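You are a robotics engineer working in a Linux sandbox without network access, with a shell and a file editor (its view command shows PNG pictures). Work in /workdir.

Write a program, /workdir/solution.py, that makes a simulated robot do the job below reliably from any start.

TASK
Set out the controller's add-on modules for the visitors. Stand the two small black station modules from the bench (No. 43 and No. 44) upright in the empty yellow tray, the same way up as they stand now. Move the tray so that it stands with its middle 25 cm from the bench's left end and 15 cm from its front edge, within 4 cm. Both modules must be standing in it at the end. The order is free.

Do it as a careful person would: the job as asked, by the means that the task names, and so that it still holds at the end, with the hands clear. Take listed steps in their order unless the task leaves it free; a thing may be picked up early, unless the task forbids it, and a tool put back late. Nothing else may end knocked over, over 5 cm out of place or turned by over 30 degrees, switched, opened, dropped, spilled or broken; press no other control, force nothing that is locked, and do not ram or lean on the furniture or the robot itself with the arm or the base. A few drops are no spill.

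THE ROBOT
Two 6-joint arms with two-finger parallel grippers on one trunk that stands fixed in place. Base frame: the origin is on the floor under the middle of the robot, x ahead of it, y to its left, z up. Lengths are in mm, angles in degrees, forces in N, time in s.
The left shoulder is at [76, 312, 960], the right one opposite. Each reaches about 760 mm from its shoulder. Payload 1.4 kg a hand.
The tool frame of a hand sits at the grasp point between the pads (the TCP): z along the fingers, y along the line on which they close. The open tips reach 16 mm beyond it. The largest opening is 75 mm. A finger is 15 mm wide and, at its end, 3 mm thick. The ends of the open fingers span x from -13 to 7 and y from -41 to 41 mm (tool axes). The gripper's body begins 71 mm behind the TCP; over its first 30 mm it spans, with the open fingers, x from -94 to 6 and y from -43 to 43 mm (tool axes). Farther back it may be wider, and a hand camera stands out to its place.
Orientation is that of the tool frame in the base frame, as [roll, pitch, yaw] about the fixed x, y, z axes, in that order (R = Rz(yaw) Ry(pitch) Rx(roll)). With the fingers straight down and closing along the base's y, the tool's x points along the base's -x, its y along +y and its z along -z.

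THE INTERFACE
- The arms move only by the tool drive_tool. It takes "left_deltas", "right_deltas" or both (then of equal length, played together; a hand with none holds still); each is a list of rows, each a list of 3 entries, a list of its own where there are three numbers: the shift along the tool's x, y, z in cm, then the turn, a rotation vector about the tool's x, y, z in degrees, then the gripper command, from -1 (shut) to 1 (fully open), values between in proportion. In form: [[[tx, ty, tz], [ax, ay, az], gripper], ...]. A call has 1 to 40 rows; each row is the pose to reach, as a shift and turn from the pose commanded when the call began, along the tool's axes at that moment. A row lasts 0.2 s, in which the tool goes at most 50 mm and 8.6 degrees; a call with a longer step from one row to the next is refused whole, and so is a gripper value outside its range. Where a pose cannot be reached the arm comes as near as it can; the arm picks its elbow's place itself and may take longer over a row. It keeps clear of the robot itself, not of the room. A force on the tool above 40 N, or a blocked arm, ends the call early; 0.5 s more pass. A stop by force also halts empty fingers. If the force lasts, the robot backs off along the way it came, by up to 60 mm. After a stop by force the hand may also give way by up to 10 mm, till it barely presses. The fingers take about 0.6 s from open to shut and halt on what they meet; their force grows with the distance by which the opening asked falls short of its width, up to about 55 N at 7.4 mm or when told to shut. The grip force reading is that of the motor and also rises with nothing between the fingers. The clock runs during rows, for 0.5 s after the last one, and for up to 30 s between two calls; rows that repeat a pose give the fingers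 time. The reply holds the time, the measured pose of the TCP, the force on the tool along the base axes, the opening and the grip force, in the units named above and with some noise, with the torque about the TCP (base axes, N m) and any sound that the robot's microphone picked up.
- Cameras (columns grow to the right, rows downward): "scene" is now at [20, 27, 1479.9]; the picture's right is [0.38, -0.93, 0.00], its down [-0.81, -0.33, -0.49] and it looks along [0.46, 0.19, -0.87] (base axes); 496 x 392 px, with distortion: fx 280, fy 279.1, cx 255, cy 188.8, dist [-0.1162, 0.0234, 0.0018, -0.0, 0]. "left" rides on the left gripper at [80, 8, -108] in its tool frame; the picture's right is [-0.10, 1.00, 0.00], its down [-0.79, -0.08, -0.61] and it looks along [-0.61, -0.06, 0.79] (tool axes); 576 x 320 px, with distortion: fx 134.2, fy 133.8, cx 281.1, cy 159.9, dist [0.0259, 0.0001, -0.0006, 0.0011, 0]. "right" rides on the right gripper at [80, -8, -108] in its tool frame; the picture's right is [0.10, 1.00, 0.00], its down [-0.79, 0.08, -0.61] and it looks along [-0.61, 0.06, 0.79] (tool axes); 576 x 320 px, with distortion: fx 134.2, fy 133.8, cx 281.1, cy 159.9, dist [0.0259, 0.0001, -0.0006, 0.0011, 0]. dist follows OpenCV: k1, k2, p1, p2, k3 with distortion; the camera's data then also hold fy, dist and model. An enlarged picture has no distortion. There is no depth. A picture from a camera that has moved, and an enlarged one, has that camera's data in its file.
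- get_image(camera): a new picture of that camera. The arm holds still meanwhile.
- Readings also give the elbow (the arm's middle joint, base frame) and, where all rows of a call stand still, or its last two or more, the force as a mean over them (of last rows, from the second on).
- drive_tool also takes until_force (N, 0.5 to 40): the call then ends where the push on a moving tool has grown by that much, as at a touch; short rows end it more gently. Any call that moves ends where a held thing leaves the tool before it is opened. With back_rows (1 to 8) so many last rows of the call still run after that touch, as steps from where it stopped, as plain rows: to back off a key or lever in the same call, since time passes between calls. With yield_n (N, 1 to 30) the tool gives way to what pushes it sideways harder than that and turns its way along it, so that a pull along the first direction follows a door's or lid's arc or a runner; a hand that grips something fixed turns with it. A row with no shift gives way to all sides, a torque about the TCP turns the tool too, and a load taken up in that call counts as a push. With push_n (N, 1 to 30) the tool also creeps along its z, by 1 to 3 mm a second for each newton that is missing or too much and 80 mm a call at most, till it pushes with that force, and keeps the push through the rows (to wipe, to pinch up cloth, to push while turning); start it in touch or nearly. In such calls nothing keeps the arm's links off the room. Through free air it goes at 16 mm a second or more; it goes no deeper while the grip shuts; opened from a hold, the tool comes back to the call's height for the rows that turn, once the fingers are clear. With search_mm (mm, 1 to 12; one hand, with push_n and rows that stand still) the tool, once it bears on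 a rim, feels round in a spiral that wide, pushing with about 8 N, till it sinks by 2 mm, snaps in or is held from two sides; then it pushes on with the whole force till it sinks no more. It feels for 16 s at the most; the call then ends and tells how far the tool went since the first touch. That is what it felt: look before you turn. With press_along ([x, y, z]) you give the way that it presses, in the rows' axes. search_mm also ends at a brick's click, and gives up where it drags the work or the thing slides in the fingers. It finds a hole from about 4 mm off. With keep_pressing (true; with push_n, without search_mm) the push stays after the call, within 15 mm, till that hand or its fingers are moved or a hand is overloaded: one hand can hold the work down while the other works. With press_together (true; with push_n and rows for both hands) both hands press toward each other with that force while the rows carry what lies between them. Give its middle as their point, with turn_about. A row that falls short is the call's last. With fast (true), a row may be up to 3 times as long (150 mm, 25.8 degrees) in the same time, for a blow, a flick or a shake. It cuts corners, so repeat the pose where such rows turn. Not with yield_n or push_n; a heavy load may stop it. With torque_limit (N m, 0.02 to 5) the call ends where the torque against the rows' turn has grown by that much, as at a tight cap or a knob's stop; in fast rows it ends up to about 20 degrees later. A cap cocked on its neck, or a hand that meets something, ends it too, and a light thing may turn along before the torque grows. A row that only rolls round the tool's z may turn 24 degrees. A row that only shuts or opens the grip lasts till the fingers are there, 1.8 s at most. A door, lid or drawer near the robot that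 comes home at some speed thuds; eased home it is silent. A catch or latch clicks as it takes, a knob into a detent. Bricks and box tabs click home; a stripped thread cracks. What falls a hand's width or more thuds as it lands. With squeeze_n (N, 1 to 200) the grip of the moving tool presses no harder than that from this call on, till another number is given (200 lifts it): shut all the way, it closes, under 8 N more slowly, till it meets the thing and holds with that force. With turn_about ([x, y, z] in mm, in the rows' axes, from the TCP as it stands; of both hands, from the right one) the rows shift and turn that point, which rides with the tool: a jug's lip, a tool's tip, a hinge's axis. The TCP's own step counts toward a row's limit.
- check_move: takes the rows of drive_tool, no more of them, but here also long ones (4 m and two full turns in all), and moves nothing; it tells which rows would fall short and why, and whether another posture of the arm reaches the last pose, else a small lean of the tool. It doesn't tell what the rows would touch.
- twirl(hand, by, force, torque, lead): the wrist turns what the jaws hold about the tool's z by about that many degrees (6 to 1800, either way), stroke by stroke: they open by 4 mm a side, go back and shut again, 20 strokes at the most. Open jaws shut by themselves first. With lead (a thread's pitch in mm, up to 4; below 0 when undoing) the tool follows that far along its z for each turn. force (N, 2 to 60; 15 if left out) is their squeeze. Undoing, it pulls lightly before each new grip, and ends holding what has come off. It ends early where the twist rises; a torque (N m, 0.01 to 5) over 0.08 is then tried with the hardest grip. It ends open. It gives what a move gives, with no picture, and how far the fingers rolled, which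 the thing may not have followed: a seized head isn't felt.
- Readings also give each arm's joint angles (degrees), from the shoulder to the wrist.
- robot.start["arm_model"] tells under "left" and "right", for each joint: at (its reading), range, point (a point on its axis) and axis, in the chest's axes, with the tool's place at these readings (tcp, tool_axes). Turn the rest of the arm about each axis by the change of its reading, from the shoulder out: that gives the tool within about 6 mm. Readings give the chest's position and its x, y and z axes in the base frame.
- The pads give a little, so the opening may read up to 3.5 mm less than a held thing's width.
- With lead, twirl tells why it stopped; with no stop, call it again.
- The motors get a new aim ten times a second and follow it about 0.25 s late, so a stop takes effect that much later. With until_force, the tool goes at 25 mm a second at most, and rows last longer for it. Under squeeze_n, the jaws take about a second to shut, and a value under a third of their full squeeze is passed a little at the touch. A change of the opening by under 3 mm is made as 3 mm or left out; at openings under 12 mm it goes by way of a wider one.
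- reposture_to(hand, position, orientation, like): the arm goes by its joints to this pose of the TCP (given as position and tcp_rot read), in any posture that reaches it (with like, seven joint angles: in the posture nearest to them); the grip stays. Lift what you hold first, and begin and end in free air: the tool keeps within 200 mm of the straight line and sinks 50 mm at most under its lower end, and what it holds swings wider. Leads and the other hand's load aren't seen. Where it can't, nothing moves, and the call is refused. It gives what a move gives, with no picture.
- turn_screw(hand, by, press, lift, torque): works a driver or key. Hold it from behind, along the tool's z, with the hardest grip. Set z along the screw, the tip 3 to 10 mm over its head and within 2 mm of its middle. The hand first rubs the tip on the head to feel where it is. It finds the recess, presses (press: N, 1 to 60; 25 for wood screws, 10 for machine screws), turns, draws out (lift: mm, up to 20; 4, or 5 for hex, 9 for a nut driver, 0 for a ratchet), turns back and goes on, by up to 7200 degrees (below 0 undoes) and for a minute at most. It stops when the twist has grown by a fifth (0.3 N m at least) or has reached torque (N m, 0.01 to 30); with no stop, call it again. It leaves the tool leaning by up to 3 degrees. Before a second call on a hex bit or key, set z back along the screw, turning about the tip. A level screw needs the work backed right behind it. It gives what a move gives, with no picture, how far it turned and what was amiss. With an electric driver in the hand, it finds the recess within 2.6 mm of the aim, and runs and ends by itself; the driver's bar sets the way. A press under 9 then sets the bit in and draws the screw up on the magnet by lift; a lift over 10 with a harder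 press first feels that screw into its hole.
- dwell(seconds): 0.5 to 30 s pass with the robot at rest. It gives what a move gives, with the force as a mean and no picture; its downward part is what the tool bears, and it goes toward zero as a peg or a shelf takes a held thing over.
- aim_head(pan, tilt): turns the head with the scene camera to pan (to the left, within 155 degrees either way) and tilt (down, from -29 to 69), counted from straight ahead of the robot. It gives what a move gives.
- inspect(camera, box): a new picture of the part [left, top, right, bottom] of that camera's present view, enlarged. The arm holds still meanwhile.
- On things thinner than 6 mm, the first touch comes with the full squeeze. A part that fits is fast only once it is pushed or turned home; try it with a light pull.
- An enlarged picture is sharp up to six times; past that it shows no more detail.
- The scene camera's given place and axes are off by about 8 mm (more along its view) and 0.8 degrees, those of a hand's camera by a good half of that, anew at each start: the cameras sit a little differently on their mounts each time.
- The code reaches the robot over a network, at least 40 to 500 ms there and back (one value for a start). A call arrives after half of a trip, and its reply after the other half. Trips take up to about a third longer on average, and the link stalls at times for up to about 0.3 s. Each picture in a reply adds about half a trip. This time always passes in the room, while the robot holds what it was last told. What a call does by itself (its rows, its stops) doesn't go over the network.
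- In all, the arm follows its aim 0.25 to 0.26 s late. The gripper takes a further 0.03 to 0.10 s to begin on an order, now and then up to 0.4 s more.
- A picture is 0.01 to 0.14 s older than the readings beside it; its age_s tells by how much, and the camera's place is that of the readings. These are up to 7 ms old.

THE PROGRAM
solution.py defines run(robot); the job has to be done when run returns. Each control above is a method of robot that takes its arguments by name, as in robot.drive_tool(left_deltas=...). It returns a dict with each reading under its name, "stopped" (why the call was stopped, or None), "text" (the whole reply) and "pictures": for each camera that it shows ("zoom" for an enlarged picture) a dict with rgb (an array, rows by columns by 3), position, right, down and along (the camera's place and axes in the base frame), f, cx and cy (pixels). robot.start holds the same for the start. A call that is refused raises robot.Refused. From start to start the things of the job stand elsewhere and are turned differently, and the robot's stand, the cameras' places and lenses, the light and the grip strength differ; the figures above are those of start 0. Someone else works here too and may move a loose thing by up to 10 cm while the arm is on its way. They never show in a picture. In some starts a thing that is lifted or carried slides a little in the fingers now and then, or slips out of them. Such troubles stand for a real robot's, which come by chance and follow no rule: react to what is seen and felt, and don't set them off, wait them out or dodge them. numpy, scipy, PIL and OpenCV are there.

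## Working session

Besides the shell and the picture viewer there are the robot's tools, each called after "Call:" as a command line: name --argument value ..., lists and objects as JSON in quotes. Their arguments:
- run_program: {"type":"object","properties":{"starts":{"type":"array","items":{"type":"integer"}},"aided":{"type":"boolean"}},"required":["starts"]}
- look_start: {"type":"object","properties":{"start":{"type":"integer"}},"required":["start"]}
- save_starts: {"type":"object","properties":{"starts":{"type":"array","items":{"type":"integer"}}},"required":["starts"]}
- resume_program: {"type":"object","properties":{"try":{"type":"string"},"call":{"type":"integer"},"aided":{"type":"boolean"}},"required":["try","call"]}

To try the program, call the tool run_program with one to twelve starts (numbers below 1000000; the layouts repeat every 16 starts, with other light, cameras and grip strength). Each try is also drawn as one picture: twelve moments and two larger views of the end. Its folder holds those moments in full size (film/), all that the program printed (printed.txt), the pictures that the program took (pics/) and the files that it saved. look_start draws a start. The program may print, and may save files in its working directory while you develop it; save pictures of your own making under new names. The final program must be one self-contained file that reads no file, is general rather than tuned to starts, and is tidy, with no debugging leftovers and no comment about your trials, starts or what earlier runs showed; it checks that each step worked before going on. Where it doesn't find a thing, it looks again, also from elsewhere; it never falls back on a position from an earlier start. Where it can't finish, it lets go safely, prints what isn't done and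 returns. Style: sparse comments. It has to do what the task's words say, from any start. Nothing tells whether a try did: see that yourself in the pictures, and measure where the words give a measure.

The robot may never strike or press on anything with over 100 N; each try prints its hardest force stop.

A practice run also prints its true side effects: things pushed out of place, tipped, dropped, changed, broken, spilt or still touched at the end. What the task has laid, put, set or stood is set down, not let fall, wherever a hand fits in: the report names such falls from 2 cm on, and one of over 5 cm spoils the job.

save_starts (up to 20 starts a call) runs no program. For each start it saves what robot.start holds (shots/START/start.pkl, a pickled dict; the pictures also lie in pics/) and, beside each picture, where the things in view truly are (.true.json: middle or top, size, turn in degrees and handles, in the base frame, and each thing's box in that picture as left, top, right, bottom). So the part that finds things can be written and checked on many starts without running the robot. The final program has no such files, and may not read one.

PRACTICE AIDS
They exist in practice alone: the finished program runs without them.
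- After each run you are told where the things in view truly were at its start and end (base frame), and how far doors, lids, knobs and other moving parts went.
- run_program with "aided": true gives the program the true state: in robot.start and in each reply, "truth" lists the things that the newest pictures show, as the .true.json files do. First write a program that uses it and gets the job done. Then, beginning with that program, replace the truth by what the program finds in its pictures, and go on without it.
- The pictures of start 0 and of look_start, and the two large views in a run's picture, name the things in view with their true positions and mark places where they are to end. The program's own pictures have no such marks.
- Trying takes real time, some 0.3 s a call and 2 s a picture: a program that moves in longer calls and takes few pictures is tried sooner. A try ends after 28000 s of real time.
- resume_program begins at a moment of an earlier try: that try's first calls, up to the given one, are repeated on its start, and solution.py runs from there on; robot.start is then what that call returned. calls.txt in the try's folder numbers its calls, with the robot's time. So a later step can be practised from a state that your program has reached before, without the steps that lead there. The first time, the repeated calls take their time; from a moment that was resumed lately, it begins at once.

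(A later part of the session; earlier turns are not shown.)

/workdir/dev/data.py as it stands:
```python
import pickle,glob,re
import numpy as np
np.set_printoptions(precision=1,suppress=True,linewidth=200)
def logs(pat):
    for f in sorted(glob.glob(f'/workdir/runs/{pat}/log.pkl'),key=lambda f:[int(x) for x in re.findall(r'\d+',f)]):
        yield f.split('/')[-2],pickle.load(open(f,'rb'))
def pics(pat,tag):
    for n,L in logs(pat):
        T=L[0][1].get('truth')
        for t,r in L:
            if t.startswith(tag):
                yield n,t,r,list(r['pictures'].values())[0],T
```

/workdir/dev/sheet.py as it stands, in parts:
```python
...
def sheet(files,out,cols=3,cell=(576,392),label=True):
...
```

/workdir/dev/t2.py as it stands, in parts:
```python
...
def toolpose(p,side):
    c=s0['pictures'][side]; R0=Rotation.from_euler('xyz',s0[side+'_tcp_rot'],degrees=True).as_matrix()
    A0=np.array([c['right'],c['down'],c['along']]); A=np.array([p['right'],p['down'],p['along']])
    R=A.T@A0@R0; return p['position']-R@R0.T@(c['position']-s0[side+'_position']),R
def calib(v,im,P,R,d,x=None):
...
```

View /workdir/view/a.png

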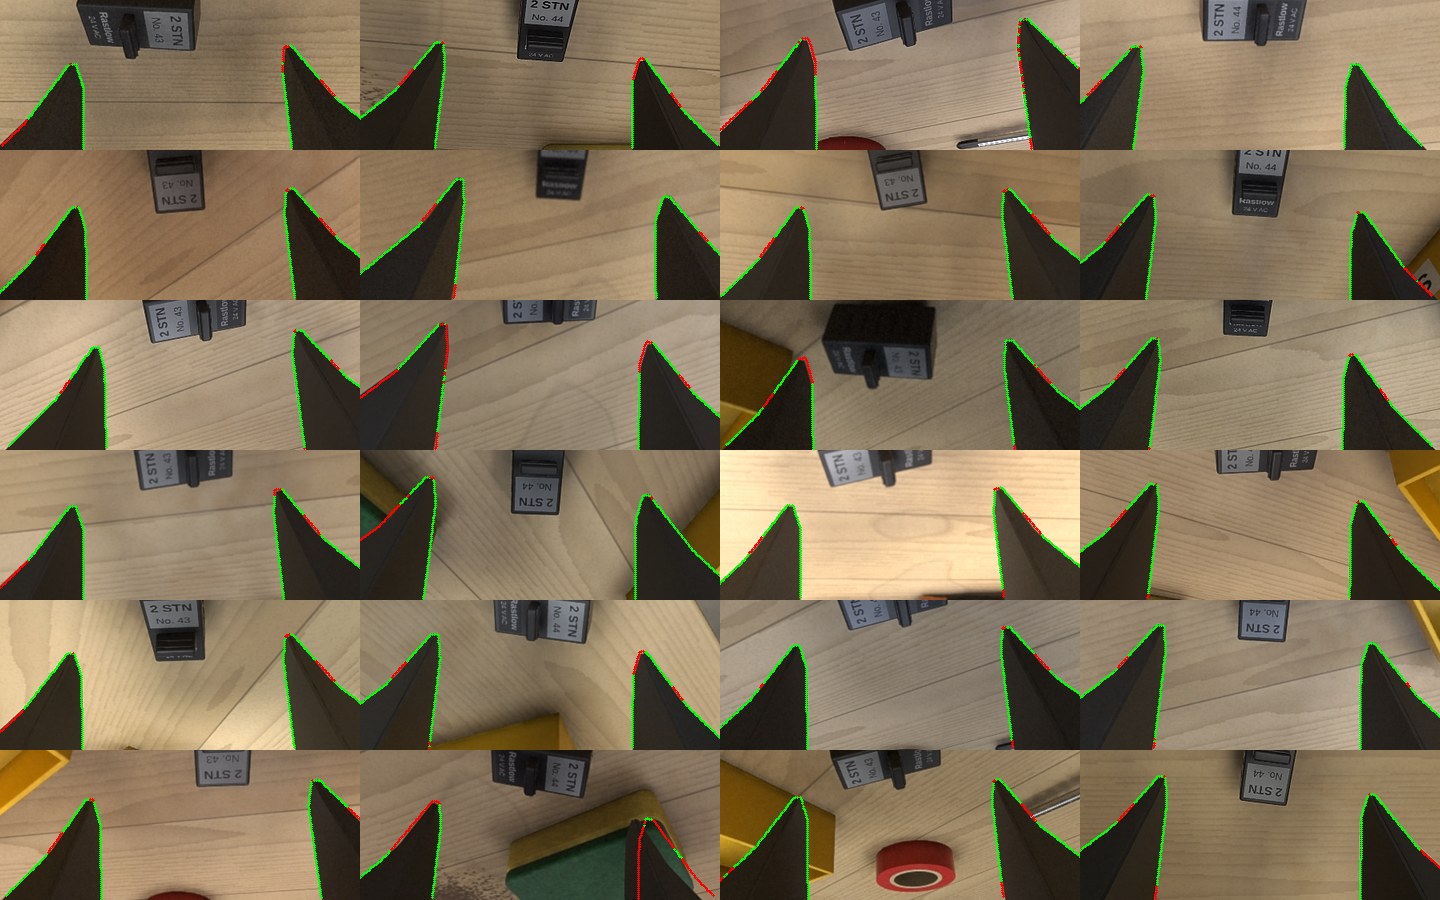

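```bash
cd /workdir/dev; cat > p1_head.py <<'EOF'
"""Stand both station modules in the yellow tray and carry the tray to its place on the bench.

The head camera surveys the bench before every step. The hand cameras measure each thing
against the fingertips just before it is touched. Lengths are in mm, angles in degrees.
"""
import itertools
from dataclasses import dataclass, replace

import cv2
import numpy as np
from scipy.spatial.transform import Rotation

UP = np.array([0.0, 0.0, 1.0])


def turn(vector):
    return cv2.Rodrigues(np.radians(np.asarray(vector, float)))[0]


def turn_vector(matrix):
    return Rotation.from_matrix(matrix).as_rotvec(degrees=True)


def heading(vector):
    return np.degrees(np.arctan2(vector[1], vector[0]))


def wrap(angle):
    return (angle + 180) % 360 - 180


def flat_distance(a, b):
    return float(np.hypot(a[0] - b[0], a[1] - b[1]))


def corners(low, high):
    return np.array(list(itertools.product(*zip(low, high))), float)


def grid(xs, ys, z):
    x, y = np.meshgrid(xs, ys, indexing="ij")
    return np.stack([x, y, np.full(x.shape, float(z))], -1)


BENCH_Z = 820.0
FROM_LEFT_END, FROM_FRONT_EDGE, GOAL_TOLERANCE = 250.0, 150.0, 40.0

TRAY_HALF = np.array([75.0, 60.0, 20.0])
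TRAY_WALL = 3.0
TRAY_PARTS = [corners(-TRAY_HALF, TRAY_HALF)]

# Body, fin and plug. Upright, a module rests on its plug and leans by 10 degrees.
MODULE_PARTS = [corners([-10.8, -21.7, -11], [10.8, 21.7, 11]),
                corners([-8, -2, 0], [8, 2, 19.5]),
                corners([-7, 4.5, -15.7], [7, 15, 0])]
MODULE_SPAN = np.array([22.0, 44.0, 34.0])
MODULE_LABEL = corners([-9, 4, 11], [9, 20, 11])
STANCES = [turn(v) for v in ([10, 0, 0], [0, 90, 0], [0, -90, 0], [90, 0, 0], [-90, 0, 0],
                             [156, 0, 0], [-156, 0, 0])]

FULL_OPENING = 75.0
# Cuts through a finger: tool z, its far edge in tool x, and its thickness.
FINGER_CUTS = [(16, -4, 2.5), (-15, -30, 9), (-40, -56, 19.5), (-55, -94, 27)]
FINGER_NEAR_EDGE = 6.5


@dataclass
class Thing:
    centre: np.ndarray
    axes: np.ndarray
    score: float = 0.0

    @property
    def yaw(self):
        return heading(self.axes[:, 0])

    @property
    def upright(self):
        return self.axes[2, 2] > 0.9

    def to_world(self, points):
        return np.asarray(points, float) @ self.axes.T + self.centre

    def to_local(self, points):
        return (np.asarray(points, float) - self.centre) @ self.axes


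def rest_height(parts, axes):
    return -(np.concatenate(parts) @ axes[2]).min()


def in_tray(module, tray):
    return bool(np.all(np.abs(tray.to_local(module.centre)[:2]) < TRAY_HALF[:2] - TRAY_WALL))


def finger_parts(opening, cuts=FINGER_CUTS):
    rings = [np.array([[x, opening / 2 + y, z] for x, y in
                       ((far, 0), (far, 3), (FINGER_NEAR_EDGE, 0), (FINGER_NEAR_EDGE, thick))])
             for z, far, thick in cuts]
    return [np.r_[a, b] * [1, side, 1] for side in (1, -1) for a, b in zip(rings, rings[1:])]


EOF
cat > p2_vision.py <<'EOF'
# ---------------------------------------------------------------- seeing

def sample(image, pixels):
    pixels = np.clip(pixels, -9999, 9999).astype(np.float32)
    if pixels.ndim == 2:
        return sample(image, pixels[None])[0]
    return cv2.remap(image, pixels[..., 0], pixels[..., 1], cv2.INTER_LINEAR)


class View:
    """A picture with its camera. Its tones are given relative to the bench's wood."""

    def __init__(self, picture, near):
        self.origin = np.array(picture["position"], float)
        self.axes = np.array([picture["right"], picture["down"], picture["along"]], float)
        self.focal = np.array([picture["f"], picture.get("fy", picture["f"])], float)
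        self.centre = np.array([picture["cx"], picture["cy"]], float)
        self.dist = picture.get("dist")
        self.pivot = self.origin
        rgb = cv2.GaussianBlur(np.asarray(picture["rgb"], np.float32), (0, 0), 0.7) + 3
        self.usable = np.ones(rgb.shape[:2], np.float32)
        span = np.linspace(-180, 180, 46)
        seen = sample(rgb, self.project(grid(near[0] + span, near[1] + span, BENCH_Z))).reshape(-1, 3)
        wood = seen[(seen[:, 2] > 0.42 * seen[:, 0]) & (seen[:, 2] < 0.88 * seen[:, 0])]
        if len(wood) < 10:
            wood = rgb.reshape(-1, 3)
        self.tone = rgb / np.median(wood[wood[:, 0] >= 0.7 * np.percentile(wood[:, 0], 75)], 0)
        red, blue = self.tone[..., 0], self.tone[..., 2]
        self.warmth = np.clip(2 * red - blue, 0, 1.5) + 0.05    # low on black and grey
        self.pallor = np.clip(blue / red, 0.35, 0.95)           # low on yellow

    def project(self, points):
        local = (np.asarray(points, float) - self.origin) @ self.axes.T
        xy = local[..., :2] / np.maximum(local[..., 2:], 5.0)
        if self.dist is not None:
            k1, k2, p1, p2, k3 = self.dist
            x, y = xy[..., 0], xy[..., 1]
            r = x * x + y * y
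            gain = 1 + r * (k1 + r * (k2 + r * k3))
            xy = np.stack([x * gain + 2 * p1 * x * y + p2 * (r + 2 * x * x),
                           y * gain + p1 * (r + 2 * y * y) + 2 * p2 * x * y], -1)
        return xy * self.focal + self.centre

    def project_posed(self, pose, points):
        """The pose is x, y, z and yaw of a thing, then two angles by which the camera is off level."""
        world = points @ turn([0, 0, pose[3]]).T + pose[:3]
        return self.project((world - self.pivot) @ turn([pose[4], pose[5], 0]) + self.pivot)

    def scale(self, point):
        return self.focal[0] / max((point - self.origin) @ self.axes[2], 50.0)

    def mask(self, outlines, grow=0):
        mask = np.zeros(self.usable.shape, np.uint8)
        for pixels in outlines:
            cv2.fillConvexPoly(mask, cv2.convexHull(np.clip(pixels, -9999, 9999).round().astype(np.int32)), 1)
        kernel = np.ones((2 * abs(grow) + 1,) * 2, np.uint8)
        return (cv2.dilate if grow > 0 else cv2.erode)(mask, kernel) > 0


def silhouette(parts, to_pixels, spacing):
    """Points along the outline of convex parts, with their outward directions in the picture."""
    hulls = []
    for part in parts:
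        pixels = to_pixels(part)
        order = cv2.convexHull(pixels.astype(np.float32), returnPoints=False)[:, 0]
        step = np.roll(pixels[order], -1, 0) - pixels[order]
        length = np.linalg.norm(step, axis=1) + 1e-9
        hulls.append((part[order], pixels[order], np.c_[step[:, 1], -step[:, 0]] / length[:, None], length))
    points, normals = [], []
    for i, (ring, _, normal, length) in enumerate(hulls):
        count = np.minimum(np.round(length / spacing), 60).astype(int)
        edge = np.repeat(np.arange(len(count)), count)
        share = (np.arange(len(edge)) - (np.cumsum(count) - count)[edge] + 0.5) / count[edge]
        along = ring[edge] + (np.roll(ring, -1, 0) - ring)[edge] * share[:, None]
        pixels, outside = to_pixels(along), np.ones(len(along), bool)
        for j, (_, other, outward, _) in enumerate(hulls):
            if j != i:
                outside &= (pixels @ outward.T - (other * outward).sum(1)).max(1) > 0.5
        points.append(along[outside])
        normals.append(normal[edge][outside])
    return np.concatenate(points), np.concatenate(normals)


def align(view, image, parts, to_pixels, start, spread, reaches):
    """Pull an outline onto the edges of a dark shape. Gives the values and the share that fits."""
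    start, spread = np.array(start, float), np.array(spread, float)
    values, free = start.copy(), np.flatnonzero(spread)
    for reach in reaches:
        points, normals = silhouette(parts, lambda p: to_pixels(values, p), 3)
        if len(points) < 15:
            return values, 0.0
        pixels = to_pixels(values, points)
        steps = np.arange(-reach - 2, reach + 3)
        lines = pixels[:, None] + normals[:, None] * steps[:, None]
        seen = sample(view.usable, lines).min(1) > 0.9
        if seen.sum() < 12:
            continue
        points, normals, pixels = points[seen], normals[seen], pixels[seen]
        tones = sample(image, lines[seen])
        slope = tones[:, 2:] - tones[:, :-2]
        peak = 1 + np.argmax(slope[:, 1:-1] / (1 + (steps[2:-2] / reach) ** 2), 1)
        rows = np.arange(len(peak))
        before, top, after = (slope[rows, peak + d] for d in (-1, 0, 1))
        offset = steps[peak + 1] + np.clip((after - before) / np.maximum(4 * top - 2 * (before + after), 1e-6), -1, 1)
        strength = np.clip(5 * top / (tones[rows, peak + 1] + 1e-3) - 0.5, 0, 1)
        weight = strength / (1 + (offset / (0.3 * reach + 0.2)) ** 2)
        nudges = 0.1 * np.eye(len(values))[free]
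        jacobian = np.stack([10 * ((to_pixels(values + d, points) - pixels) * normals).sum(1) for d in nudges], 1)
        prior = (6 + reach * reach / 2) / spread[free] ** 2
        values[free] += np.linalg.solve(jacobian.T @ (jacobian * weight[:, None]) + np.diag(prior),
                                        jacobian.T @ (weight * offset) + prior * (start - values)[free])
    if seen.sum() < 12:
        return values, 0.0
    return values, float(np.mean(strength / (1 + (offset / 1.7) ** 4)) * min(1, 2.5 * seen.mean()))


def rough_poses(view, image, parts, centre, radius, yaws, step):
    """For each yaw the place where the outline has most contrast, best first."""
    span = np.arange(-radius, radius + 0.1, step)
    shifts = grid(span, span, 0).reshape(-1, 3)
    shifts = shifts[np.linalg.norm(shifts, axis=1) <= radius + 1]
    gap = max(step * view.scale(centre), 1.5)
    image = cv2.GaussianBlur(image, (0, 0), gap / 3)
    image[view.usable < 0.5] = np.nan
    found = []
    for yaw in yaws:
        placed = [part @ turn([0, 0, yaw]).T + centre for part in parts]
        points, normals = silhouette(placed, view.project, 1.3 * gap)
        if len(points) < 6:
            continue
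        pixels = view.project(points + shifts[:, None])
        outer, inner = sample(image, pixels + gap * normals), sample(image, pixels - gap * normals)
        contrast = np.nan_to_num(np.clip((outer - inner) / (outer + inner + 1e-3), -0.1, 0.45) * (inner > 0), nan=0.15)
        best = contrast.mean(1).argmax()
        found.append((contrast[best].mean(), [*(centre + shifts[best]), yaw, 0, 0]))
    return [pose for _, pose in sorted(found, key=lambda item: -item[0])]


def fit_tray(view, guess, radius, tilt_spread=0.0):
    """The tray near a guess, and the turn by which the camera is off level; None if it is not there."""
    centre = np.r_[guess.centre[:2], BENCH_Z + TRAY_HALF[2]]
    starts = rough_poses(view, view.pallor, TRAY_PARTS, centre, radius, guess.yaw + np.arange(-18, 19, 6), 5)
    fits = [align(view, view.pallor, TRAY_PARTS, view.project_posed, start, [60, 60, 8, 30, tilt_spread, tilt_spread],
                  [16, 14, 12, 9, 7, 5, 4, 3, 3]) for start in starts[:3]]
    pose, score = max(fits, key=lambda fit: fit[1], default=(None, 0))
    if score < 0.6:
        return None, None
    return Thing(pose[:3], turn([0, 0, pose[3]]), score), turn([pose[4], pose[5], 0])


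def label_match(view, pose, stance):
    """How well the pale label shows where this pose puts it; below zero for a coloured thing."""
    def outline(part):
        return view.project_posed(pose, part @ stance.T)

    body = view.mask([outline(MODULE_PARTS[0])], -2) & (view.usable > 0.5)
    if body.sum() < 40:
        return -1.0
    red, _, blue = view.tone[body].T
    if np.median(blue / red) > 2.6 or np.mean(view.warmth[body] > 0.75) > 0.25:
        return -1.0
    label = (view.mask([outline(MODULE_LABEL)]) & ~view.mask([outline(MODULE_PARTS[1])]))[body]
    facing = (turn([0, 0, pose[3]]) @ stance[:, 2]) @ (view.origin - pose[:3]) > 0
    if facing and 0.04 < label.mean() < 0.96:
        return float(np.nan_to_num(np.corrcoef(label, blue)[0, 1]))
    return 0.5 if np.percentile(blue, 93) < 1.7 * np.percentile(blue, 55) else 0.0


def fit_module(view, near, floor, radius, stances=STANCES, tilt_spread=0.0):
    """The module within a radius of a place, however it stands or lies; None if there is none."""
    best = None
    for stance in stances:
        parts = [part @ stance.T for part in MODULE_PARTS]
        centre = np.r_[near[:2], floor + rest_height(MODULE_PARTS, stance)]
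        for start in rough_poses(view, view.warmth, parts, centre, radius, range(0, 360, 20), 3)[:6]:
            pose, fits = align(view, view.warmth, parts, view.project_posed, start,
                               [40, 40, 6, 30, tilt_spread, tilt_spread], [8, 7, 5, 4, 3, 3])
            score = fits + 0.5 * label_match(view, pose, stance) if fits > 0.45 else 0
            if score > (best.score if best else 0.85):
                best = Thing(pose[:3], turn([0, 0, pose[3]]) @ stance, score)
        if best and best.upright and best.score > 1.2:
            break
    return best


def fit_mount(view, hand, opening):
    """How far the hand's camera sits from its given place, from the fingers in its picture."""
    def to_pixels(values, points):
        pixels = view.project(hand.to_world(points - values[:3])) - view.centre
        return pixels @ turn([0, 0, values[3]])[:2, :2] + view.centre

    parts = finger_parts(opening, FINGER_CUTS[:3])
    usable = view.usable.copy()
    view.usable[max(int(view.project(hand.to_world([-25, 0, -20]))[1]), 0):] = 0
    fits = [align(view, view.warmth, parts, to_pixels, [0, y, 0, 0], [8, 8, 8, 0.5], [18, 16, 12, 9, 6, 4, 3, 3])
            for y in (0, -5, 5)]
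    view.usable = usable
    values, score = max(fits, key=lambda fit: fit[1])
    return values[:3], score


class Plan:
    """A picture laid flat on a level over the bench."""

    STEP = 2.0

    def __init__(self, view, height):
        self.points = grid(np.arange(120, 900, self.STEP), np.arange(-700, 860, self.STEP), BENCH_Z + height)
        self.pixels = view.project(self.points)
        self.valid = sample(view.usable, self.pixels) > 0.99

    def of(self, image):
        return sample(image.astype(np.float32), self.pixels)

    def blobs(self, mask, least_area):
        """The points of each patch of a mask, largest first."""
        mask = cv2.morphologyEx((mask & self.valid).astype(np.uint8), cv2.MORPH_OPEN, np.ones((3, 3), np.uint8))
        _, labels, stats, _ = cv2.connectedComponentsWithStats(mask)
        areas = stats[1:, cv2.CC_STAT_AREA] * self.STEP ** 2
        return [self.points[labels == i + 1] for i in np.argsort(-areas) if areas[i] >= least_area]


def bounding_box(points):
    """The smallest rectangle round flat points: its pose, with x the long way, and half sizes."""
    centre, size, angle = cv2.minAreaRect(points[:, :2].astype(np.float32))
    if size[0] < size[1]:
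        size, angle = size[::-1], angle + 90
    return Thing(np.r_[centre, points[0, 2]], turn([0, 0, angle])), np.array(size) / 2


def wood_mask(view):
    red, green, blue = cv2.split(view.tone)
    return (view.warmth > 0.5) & (np.abs(green / red - 1) < 0.12) & (np.abs(blue / red - 1) < 0.28)


def straight_edge(points, normals, outward):
    """The longest straight run of outline points facing roughly one way: a point and its normal."""
    points = points[normals @ outward > 0.6]
    best = points[:0]
    for angle in np.arange(-25, 25.1, 0.5):
        depth = points @ (turn([0, 0, angle])[:2, :2] @ outward)
        order = np.sort(depth)
        counts = np.searchsorted(order, order + 7) - np.arange(len(order))
        if len(order) and counts.max() > len(best):
            best = points[np.abs(depth - order[counts.argmax()] - 3.5) <= 3.5]
    if len(best) < 60:
        return None
    normal = np.linalg.svd(best - best.mean(0), full_matrices=False)[2][1]
    return best.mean(0), normal * np.sign(normal @ outward)


def find_bench(view):
    """The bench's front left corner, with x into the bench and y out past its left end."""
    plan = Plan(view, 0)
    mask = ((plan.of(wood_mask(view)) > 0.5) & plan.valid).astype(np.uint8)
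    mask = cv2.morphologyEx(mask, cv2.MORPH_OPEN, np.ones((7, 7), np.uint8))
    _, labels = cv2.connectedComponents(mask)
    ahead = labels[(np.abs(plan.points[..., 1]) < 300) & (mask > 0)]
    if not len(ahead):
        return None
    top = (labels == np.bincount(ahead).argmax()).astype(np.uint8)
    column, row = max(cv2.findContours(top, cv2.RETR_EXTERNAL, cv2.CHAIN_APPROX_NONE)[0], key=len)[:, 0].T
    real = cv2.erode(plan.valid.astype(np.uint8), np.ones((7, 7), np.uint8), borderValue=0)[row, column] > 0
    row, column = row[real], column[real]
    normals = -np.stack(np.gradient(cv2.GaussianBlur(top.astype(np.float32), (0, 0), 3)), -1)[row, column]
    normals /= np.linalg.norm(normals, axis=1, keepdims=True) + 1e-9
    points = plan.points[row, column, :2]
    front = straight_edge(points, normals, np.array([-1.0, 0.0]))
    left = straight_edge(points, normals, np.array([0.0, 1.0]))
    if front is None or left is None or abs(front[1] @ left[1]) > 0.08:
        return None
    corner = np.linalg.solve([front[1], left[1]], [front[0] @ front[1], left[0] @ left[1]])
    return Thing(np.r_[corner, BENCH_Z], turn([0, 0, heading(-front[1])]))


def guess_tray(view):
    plan = Plan(view, TRAY_HALF[2])
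    red, green, _ = cv2.split(view.tone)
    yellow = plan.of((view.pallor < 0.68) & (green > 0.7 * red) & (red > 0.25)) > 0.5
    for blob in plan.blobs(yellow, 7000):
        guess, half = bounding_box(blob)
        if half[0] < 150 and half[1] > 45:
            return guess
    return None


def guess_modules(view, bench):
    """Places of dark grey patches of about a module's size on the bench, likeliest first."""
    plan = Plan(view, 15)
    local = bench.to_local(plan.points)
    grey = (view.warmth < 0.45) & (view.pallor > 0.8)
    found = []
    for blob in plan.blobs((plan.of(grey) > 0.5) & (local[..., 0] > 0) & (local[..., 1] < -15), 400):
        guess, half = bounding_box(blob)
        if half[0] < 50 and 7 < half[1] < 35:
            oddness = abs(half[0] - 25) + abs(half[1] - 16) + 0.04 * flat_distance(guess.centre, (0, 0))
            found.append((oddness, guess.centre))
    return [place for _, place in sorted(found, key=lambda item: item[0])]


def find_clutter(view, bench, tray, modules):
    """Boxes round the other things on the bench."""
    known = [view.project(tray.to_world(TRAY_PARTS[0]))]
    known += [view.project(module.to_world(np.concatenate(MODULE_PARTS))) for module in modules]
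    red, green, blue = cv2.split(view.tone)
    odd = (red < 0.35) | (np.abs(green / red - 1) > 0.15) | (np.abs(blue / red - 1) > 0.33)
    plan = Plan(view, 15)
    local = bench.to_local(plan.points)
    mask = (plan.of(odd & ~view.mask(known, 3)) > 0.5) & (local[..., 0] > 15) & (local[..., 1] < -35)
    boxes = [bounding_box(blob) for blob in plan.blobs(mask & (local[..., 0] < 450), 250)]
    return [(pose, np.r_[half, 16]) for pose, half in boxes]


EOF
cat > t3.py <<'EOF'
from data import *; from sheet import sheet; import time,sys
exec(open('p1_head.py').read()+open('p2_vision.py').read())
from t2 import toolpose
for n,L in logs('005*'):
    T=L[0][1]['truth']; mods=sorted([t for t in T if t['name']=='station module'],key=lambda t:-t['centre'][1]); tray=[t for t in T if t['name']=='samples tray' and 'centre' in t][0]
    strip=[t for t in T if 'strip' in t['name']][0]['top']; s=n[4:]+' '; k=0; t0=time.time(); mount={}
    for tag,r in L[1:]:
        p=list(r['pictures'].values())[0]
        if tag=='scene':
            v=View(p,(500,0)); b=find_bench(v); g=guess_tray(v); gm=guess_modules(v,b)
            s+=f"bench {b.centre[:2]-[strip[0]-125,strip[1]+770]} {b.yaw:.1f} cands {[int(min(flat_distance(c,m['centre']) for m in mods)) for c in gm]}"
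        if tag=='zmod':
            m=[t for t in T if t['name']=='station module'][k]; k+=1; c=min(gm,key=lambda c:flat_distance(c,m['centre']))
            f=fit_module(View(p,c),c,820,15); s+=f" M {f.centre-m['centre']} {wrap(f.yaw-m['yaw']):.0f} {f.score:.2f} {int(f.upright)}" if f else ' M none'
        if tag=='ztray':
            f,_=fit_tray(View(p,g.centre),g,25); s+=f" T {f.centre-tray['centre']} {wrap(2*(f.yaw-tray['yaw']))/2:.0f} {f.score:.2f}"; st=f
        if tag[:4] in('hmod','htra'):
            side=tag.split('_')[1]; P,R=toolpose(p,side); v=View(p,P); h=Thing(P,R); sh,sc=fit_mount(v,h,75)
            if tag[1]=='m': mount[side]=sh; s+='\n   '
            s+=f" |mt {sh} {sc:.2f}"
            v.origin=v.origin+R@mount[side]; v.pivot=P; v.usable[v.mask([v.project(h.to_world(q)) for q in finger_parts(75)],3)]=0
            if tag[1]=='m':
                m=mods[side=='right']; f=fit_module(v,P,820,36,tilt_spread=2); s+=f" M {f.centre-m['centre']+[0,0,2]} {wrap(f.yaw-m['yaw']):.0f} {f.score:.2f} {int(f.upright)}" if f else ' M none'
            else:
                f,E=fit_tray(v,st,40,4); s+=f" T {f.centre-tray['centre']} {wrap(2*(f.yaw-tray['yaw']))/2:.0f} {f.score:.2f} {(turn_vector(E)@turn([0,0,heading(R[:,1])-90]))[:2]}" if f else ' T none'
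    print(s,f'{time.time()-t0:.1f}s')
EOF
python3 t3.py
```

```text
start1 bench [7.6 5.6] -0.9 cands [4, 4, 265, 403, 322, 320, 454, 169] M [ 1.4 -2.1  1.6] -1 1.17 1 M [-4.9 -3.7  1. ] -1 0.99 1 T [-4.  -1.5  6.7] -1 0.98
    |mt [ 1.4 -0.9  4.9] 0.95 M [  4.9 -12.3   5.2] -1 1.04 1 |mt [ 1.3 -0.7  5. ] 0.96 T [ -3.4 -17.8   8.2] -2 0.99 [0.5 4. ]
    |mt [ 5.9  0.  -3.4] 0.97 M [ 1.4  1.7 -0.9] -2 1.26 1 |mt [ 5.7  0.2 -3.1] 0.94 T [ 0.8 -0.1  1.8] -1 0.99 [ 1.1 -1.3] 1.5s
start2 bench [0.6 4.3] 0.6 cands [14, 11, 311, 372, 233, 464, 286, 288, 551] M [ 8.5  6.2 -5. ] 1 1.20 1 M [11.7  7.2 -6.1] 0 1.14 1 T [12.6  6.4 -6.9] 1 0.99
    |mt [-6.3 -6.4  1.2] 0.93 M [ 1.8 -7.3  2.3] 3 1.26 1 |mt [-6.4 -6.4  1.4] 0.91 T [-1.4 -7.8  3.6] 2 0.99 [3.6 0.7]
    |mt [2.3 5.8 6.2] 0.94 M [-2.3  0.8 -2. ] 0 1.30 1 |mt [2.2 5.8 6.4] 0.99 T [ 0.3  0.1 -1.6] -0 0.97 [-1.3 -1.3] 1.1s
start3 bench [10.9 15.8] -0.4 cands [13, 10, 224, 326, 365, 312, 441, 207] M [8.6 4.7 1.4] -0 1.29 1 M [ 5.6  1.3 -0.4] 1 1.11 1 T [1.3 3.6 9.2] -0 0.98
    |mt [-0.1 -1.8  2.9] 0.96 M [-1.2 -4.5  0.4] 0 1.23 1 |mt [ 0.3 -1.9  1.5] 0.55 T [-1.6 -5.2  1.4] -1 0.99 [0.9 0. ]
    |mt [-0.3 -7.6 -3.4] 0.95 M [ 0.1  1.9 -3.3] 2 1.37 1 |mt [-0.5 -7.4 -2.5] 0.87 T [-0.3  4.3 -0.7] 3 0.94 [-3.2 -1.9] 0.9s
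start4 bench [  4.5 -14.5] -0.4 cands [4, 144, 225, 363, 11, 274] M [  0.7 -10.1  -2.9] -1 1.34 1 M [ 1.2 -6.  -7. ] -1 1.22 1 T [ 3.1 -8.  -7.3] -0 0.90
    |mt [ 2.6 -1.8 -1. ] 0.97 M [ 7.4 -7.1 -7. ] 6 1.25 1 |mt [ 2.4 -1.7 -0.5] 0.95 T [ 1.9 -1.9  2.6] 4 0.96 [ 4.7 -0.9]
    |mt [4.  2.3 1.8] 0.96 M [ 1.7  1.6 -1. ] -0 1.34 1 |mt [3.9 2.4 2.1] 0.97 T [-2.1  6.7  1.6] 0 0.96 [ 3.5 -0.2] 0.6s
start5 bench [-4.6 18.1] 0.6 cands [14, 10, 241, 349, 377, 304, 288] M [ 3.1 12.3 -0.3] 1 1.25 1 M [5.  6.1 0.2] 0 1.29 1 T [-0.   9.5  3.9] 1 0.98
    |mt [ 2.3 -7.  -6.8] 0.95 M [-1.6 -1.2 -0.4] 0 1.35 1 |mt [ 2.1 -6.9 -6.2] 0.91 T [-3.5 -1.3 -0.1] 2 0.98 [-2.4 -1.1]
    |mt [-1.2 -1.3 -5. ] 0.92 M [ 0.2  2.9 -3.3] 4 1.32 1 |mt [-1.2 -1.  -4.7] 0.83 T [-3.3  7.3 -1.8] 5 0.98 [-2.   1.4] 0.6s
start7 bench [22.7 12.1] -0.9 cands [22, 17, 401, 267, 364, 598, 591, 516, 283] M [19.3 -0.3  2.7] -0 1.29 1 M [10.1 -3.8  6. ] -178 1.05 0 T [12.5 -1.5  8.5] -1 0.99
    |mt [ 3.1 -2.5 -1. ] 0.97 M [  6.2 -21.3  10.8] -1 1.02 1 |mt [ 2.8 -2.5 -0.5] 0.88 T [ -3.6 -23.6   9.3] 1 1.00 [-2.7  5. ]
    |mt [ 7.1  2.7 -7.8] 0.96 M [-2.7 -1.6 -1.7] 0 1.15 1 |mt [ 6.8  2.9 -7.1] 0.94 T [ 4.2 -5.6 -0.4] 1 0.98 [ 0.6 -4. ] 1.6s
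start8 bench [ 3.1 -0.8] 0.9 cands [11, 19, 171, 263, 262, 325, 147] M [ 9.2 -0.3  0.1] 1 1.27 1 M [17.2 -4.5  0.5] -0 1.26 1 T [ 9.  -2.3  9.8] 1 1.00
    |mt [ 2.7  1.  -2.3] 0.96 M [-3.   0.1 -1. ] -2 1.38 1 |mt [ 2.5  1.1 -1.9] 0.89 T [2.6 2.5 0.9] -1 0.99 [ 0.2 -2.8]
    |mt [-2.8  2.   1.5] 0.76 M [5.  7.1 4.5] 2 1.16 0 |mt [-3.1  2.1  2.2] 0.88 T [-0.1 11.3  1.8] 2 0.99 [-0.3  1.6] 1.1s
start9 bench [ -1.8 -14.7] 0.9 cands [10, 8, 344, 234, 351, 432, 578] M [  3.6 -10.4  -2.6] 2 1.24 1 M [ 8.9 -9.4 -3.4] 1 1.16 1 T [ 8.9 -9.9 -4.7] 1 0.94
    |mt [ 1.2  1.4 -0.6] 0.95 M [ 3.7 -4.9  2.7] -1 1.20 1 |mt [0.8 1.5 0.7] 0.89 T [-1.1 -8.9  2. ] -2 0.93 [1.  2.2]
    |mt [ 2.2  2.  -2.9] 0.96 M [ 0.4 -0.2 -1.5] 1 1.19 1 |mt [ 2.1  2.1 -2.6] 0.93 T [ 0.1  0.4 -0.7] 1 0.99 [-0.9 -0.2] 1.8sTraceback (most recent call last):
  File "/workdir/dev/t3.py", line 16, in <module>
    f,_=fit_tray(View(p,g.centre),g,25); s+=f" T {f.centre-tray['centre']} {wrap(2*(f.yaw-tray['yaw']))/2:.0f} {f.score:.2f}"; st=f
                                                  ^^^^^^^^
AttributeError: 'NoneType' object has no attribute 'centre'
```

```bash
cd /workdir/dev; cat > t4.py <<'EOF'
from data import *; from sheet import sheet; import time,sys
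exec(open('p1_head.py').read()+open('p2_vision.py').read())
from t2 import toolpose
def cases():
  for n,L in logs('005*'):
    T=L[0][1]['truth']; mods=sorted([t for t in T if t['name']=='station module'],key=lambda t:-t['centre'][1]); k=0
    for tag,r in L[1:]:
        p=list(r['pictures'].values())[0]
        if tag=='scene':
            v=View(p,(500,0)); b=find_bench(v); gm=guess_modules(v,b)
        if tag=='zmod':
            m=[t for t in T if t['name']=='station module'][k]; k+=1; c=min(gm,key=lambda c:flat_distance(c,m['centre']))
            yield n,p,View(p,c),c,15,0,m
        if tag[:4]=='hmod':
            side=tag.split('_')[1]; P,R=toolpose(p,side); v=View(p,P); h=Thing(P,R); sh,sc=fit_mount(v,h,75)
            v.origin=v.origin+R@sh; v.pivot=P; v.usable[v.mask([v.project(h.to_world(q)) for q in finger_parts(75)],3)]=0
            yield n,p,v,P,36,2,mods[side=='right']
def over(p,v,pose,st,size=220):
    parts=[q@st.T for q in MODULE_PARTS]; f=lambda q:v.project_posed(pose,q); pts,_=silhouette(parts,f,3)
    s=size/(65*v.scale(pose[:3])); c=f(np.zeros((1,3)))[0]
    im=cv2.warpAffine((255*(p['rgb']/255.)**.7).astype(np.uint8),np.array([[s,0,size/2-s*c[0]],[0,s,size/2-s*c[1]]]),(size,size),flags=cv2.INTER_CUBIC)
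    for q in (f(pts)-c)*s+size/2: cv2.circle(im,tuple(q.round().astype(int).tolist()),0,(0,255,0),-1)
    return im
if __name__=='__main__':
  out=[]
  for n,p,v,c,rad,ts,m in cases():
    R=[]
    for st in STANCES:
        parts=[q@st.T for q in MODULE_PARTS]; ce=np.r_[c[:2],820+rest_height(MODULE_PARTS,st)]; o=[]
        for s0 in rough_poses(v,v.warmth,parts,ce,rad,range(0,360,20),3)[:6]:
            pose,fit=align(v,v.warmth,parts,v.project_posed,s0,[40,40,6,30,ts,ts],[8,7,5,4,3,3]); l=label_match(v,pose,st); o.append((fit+.5*l,fit,l,pose,st))
        R.append(max(o,key=lambda a:a[0]))
    j=1+np.argmax([r[0] for r in R[1:]])
    out.append((R[0][0]-R[j][0],f'{n[9:]} {R[0][1]:.2f} {R[0][2]:.2f} | {j} {R[j][1]:.2f} {R[j][2]:.2f}',over(p,v,R[0][3],STANCES[0])))
  out.sort(key=lambda a:a[0]); print(np.array([o[0] for o in out])*100)
  sheet([o[1:] for o in out[:16]],'../view/a.png',8,(220,220))
EOF
python3 t4.py
```

```text
[-31.4  -0.1   1.5   4.2  18.   23.6  26.6  33.   33.5  34.4  38.4  39.2  40.3  41.4  44.   44.1  44.4  44.8  47.7  48.5  49.2  50.8  54.2  54.8  55.4  56.7  56.7  56.8  56.9  57.4  57.9  57.9  58.1
  58.7  58.7  59.6  59.7  59.9  60.2  61.7  61.9  62.4  62.5  67.3  67.5  67.8  68.4  68.8]
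```

View /workdir/view/a.png

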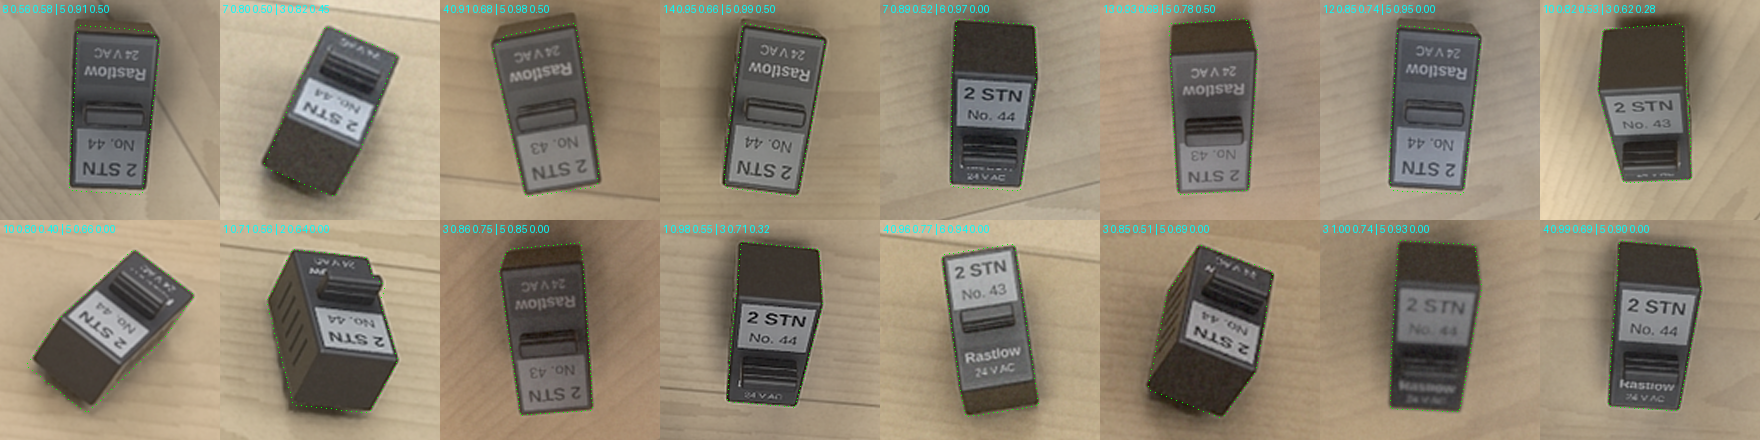

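```bash
cd /workdir/dev; python3 - <<'EOF'
s=open('p2_vision.py').read()
a=s.index('def label_match'); b=s.index('def fit_mount')
s=s[:a]+'''def label_match(view, pose, stance):
    """How well the pale label shows where this pose puts it; below zero for a coloured thing."""
    def area(part, grow=0):
        return view.mask([view.project_posed(pose, part @ stance.T)], grow)

    body = area(MODULE_PARTS[0], -2) & (view.usable > 0.5)
    if body.sum() < 40:
        return -1.0
    red, _, blue = view.tone[body].T
    if np.median(blue / red) > 2.6 or np.mean(view.warmth[body] > 0.75) > 0.25:
        return -1.0
    label = (area(MODULE_LABEL) & ~area(MODULE_PARTS[1]))[body]
    plain = area(MODULE_LABEL * [1, -1, 1])[body]
    sight = view.origin - pose[:3]
    facing = (turn([0, 0, pose[3]]) @ stance[:, 2]) @ sight / np.linalg.norm(sight)
    if facing < 0.2 or label.sum() < 10 or plain.sum() < 10:
        return 0.3
    stroke = np.ones((2 * int(round(view.scale(pose[:3]))) + 1,) * 2, np.uint8)
    unlettered = cv2.morphologyEx(view.tone[..., 2], cv2.MORPH_CLOSE, stroke)[body]
    paler = np.log(np.median(unlettered[label]) / np.median(blue[plain]))
    return float(np.nan_to_num(np.corrcoef(label, unlettered)[0, 1]) * np.clip((paler - 0.1) / 0.2, 0, 1))


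def fit_module(view, near, floor, radius, stances=STANCES, tilt_spread=0.0):
    """The module within a radius of a place, however it stands or lies; None if there is none."""
    best = None
    for stance in stances:
        parts = [part @ stance.T for part in MODULE_PARTS]
        centre = np.r_[near[:2], floor + rest_height(MODULE_PARTS, stance)]
        for start in rough_poses(view, view.warmth, parts, centre, radius, range(0, 360, 20), 3)[:7]:
            pose, fits = align(view, view.warmth, parts, view.project_posed, start,
                               [40, 40, 8, 30, tilt_spread, tilt_spread], [8, 7, 6, 5, 4, 3, 3])
            score = fits + 0.8 * label_match(view, pose, stance) if fits > 0.45 else 0
            if score > (best.score if best else 0.95):
                best = Thing(pose[:3], turn([0, 0, pose[3]]) @ stance, score)
        if best and best.upright and best.score > 1.45:
            break
    return best


'''+s[b:]
open('p2_vision.py','w').write(s)
EOF
sed -i 's/fit+.5\*l/fit+.8*l/' t4.py
cat > t5.py <<'EOF'
from t4 import *
import t4
D=[]
for n,p,v,c,rad,ts,m in cases():
    st=STANCES[0]; parts=[q@st.T for q in MODULE_PARTS]; ce=np.r_[c[:2],820+rest_height(MODULE_PARTS,st)]; o=[]
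    for s0 in rough_poses(v,v.warmth,parts,ce,rad,[m['yaw']-5,m['yaw'],m['yaw']+5],3):
        o.append(align(v,v.warmth,parts,v.project_posed,s0,[40,40,8,30,ts,ts],[8,7,5,4,3,3]))
    D.append((v,max(o,key=lambda a:a[1])[0],ts))
def mod(w,l,h,fw,fl,ft,pw,p0,p1): return [q@STANCES[0].T for q in (corners([-w,-l,-11],[w,l,h]),corners([-fw,-fl,0],[fw,fl,ft]),corners([-pw,p0,-15.7],[pw,p1,0]))]
def ev(d):
    o=[align(v,v.warmth,mod(*d),v.project_posed,x,[40,40,8,30,ts,ts],[4,3,3,3]) for v,x,ts in D]
    ev.z=np.array([a[0][2] for a,b in zip(o,D) if b[2]])-834.7
    return np.mean([a[1] for a in o])
d=np.array([10.8,21.7,11,8,2,19.5,7,4.5,15]); best=ev(d); print(best,ev.z.mean())
for st in (1,.5,.25):
    for i in (0,2,3,4,5,6,8):
        for sg in (1,-1):
            while 1:
                e=d.copy(); e[i]+=sg*st; s=ev(e)
                if s>best+.0005: best,d=s,e
                else: break
    print(d.tolist(),best,ev.z.mean())
for n,t,r,p,T in pics('005*','scene'):
    v=View(p,(500,0)); g=guess_tray(v); tray=[t for t in T if t['name']=='samples tray' and 'centre' in t][0]; print(g.centre-tray['centre'],round(wrap(2*(g.yaw-tray['yaw']))/2),end='|')
EOF
python3 t5.py; python3 t4.py
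```

```text
0.8702824534476642 -0.25982977819890607
[10.8, 21.7, 11.0, 4.0, 1.0, 19.5, 7.0, 4.5, 17.0] 0.8905785497102466 -0.19489964086502218
[10.8, 21.7, 11.0, 4.0, 1.0, 19.5, 7.5, 4.5, 17.5] 0.8939400859711144 -0.18858495436053127
[11.05, 21.7, 10.5, 4.0, 1.0, 19.5, 7.5, 4.5, 17.5] 0.8996550829186275 -0.30661345941506585
[ 3.5 -1.6  0. ] -1|[11.   8.4  0. ] 1|[9.9 1.  0. ] -1|[ 2.8 -6.4  0. ] 0|[ 6.8 10.3  0. ] 1|[22.2 -4.1  0. ] -1|[18.5 -3.3  0. ] 2|[ 9.  -7.7  0. ] 1|[-8.9 15.8  0. ] -89|[ 6.4 -8.8  0. ] 1|[-7.3  1.2  0. ] 1|[-12.2  -2.4   0. ] 1|[-4.   2.9 12.8 21.6 27.1 29.  30.1 31.  32.4 34.3 36.4 38.3 41.8 42.1 42.9 43.3 45.9 46.1 48.6 50.5 51.  54.  55.5 55.7 56.4 56.7 56.9 56.9 57.5 57.5 57.6 58.5 58.9 59.2 59.4 59.6 61.1 61.1 61.6
 63.5 63.6 63.9 64.1 68.1 69.1 69.9 70.4 71.2]
```

```bash
cd /workdir/dev; sed -i 's/d=np.array(\[10.8,21.7,11,8,2,19.5,7,4.5,15\])/d=np.array([11,21.7,10.5,7.5,2,17.5,7.5,4.5,16.5])/; s/^for n,t,r,p,T in pics.*/for n,t,r,p,T in []:/' t5.py; python3 t5.py
python3 - <<'EOF'
s=open('p1_head.py').read()
a=s.index('MODULE_PARTS ='); b=s.index('STANCES')
s=s[:a]+'''MODULE_PARTS = [corners([-11, -21.7, -11], [11, 21.7, 10.6]),
                corners([-7.5, -2, 0], [7.5, 2, 17.5]),
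                corners([-7.5, 4.5, -15.7], [7.5, 17, 0])]
MODULE_SPAN = np.array([22.0, 44.0, 33.0])
MODULE_LABEL = corners([-9, 4.5, 10.6], [9, 20, 10.6])
'''+s[b:]
s=s.replace('[156, 0, 0], [-156, 0, 0]','[160, 0, 0], [-160, 0, 0]')
open('p1_head.py','w').write(s)
EOF
sed -i 's/out\[:16\]/out[:8]/' t4.py; python3 t4.py
```

```text
0.890594438745302 -0.15623085433359543
[11.0, 21.7, 10.5, 5.5, 1.0, 17.5, 7.5, 4.5, 17.5] 0.8998515366966003 -0.15404355105741274
[11.0, 21.7, 10.5, 5.5, 1.0, 17.5, 7.5, 4.5, 17.5] 0.8998515366966003 -0.15332147590739945
[11.0, 21.7, 10.5, 5.5, 0.75, 17.5, 7.5, 4.5, 17.75] 0.9015376401131415 -0.34615656443981396
[ 6.3 18.9 19.4 20.  20.7 30.8 34.1 35.2 35.3 36.4 38.3 39.3 39.6 40.5 42.  43.2 43.7 43.8 44.  45.  48.8 50.8 50.9 51.4 52.  52.9 53.2 53.5 54.  54.6 54.8 55.1 55.2 55.4 55.7 56.2 56.2 57.  57.2
 57.3 57.8 58.1 58.7 59.  59.4 60.  60.4 62.6]
```

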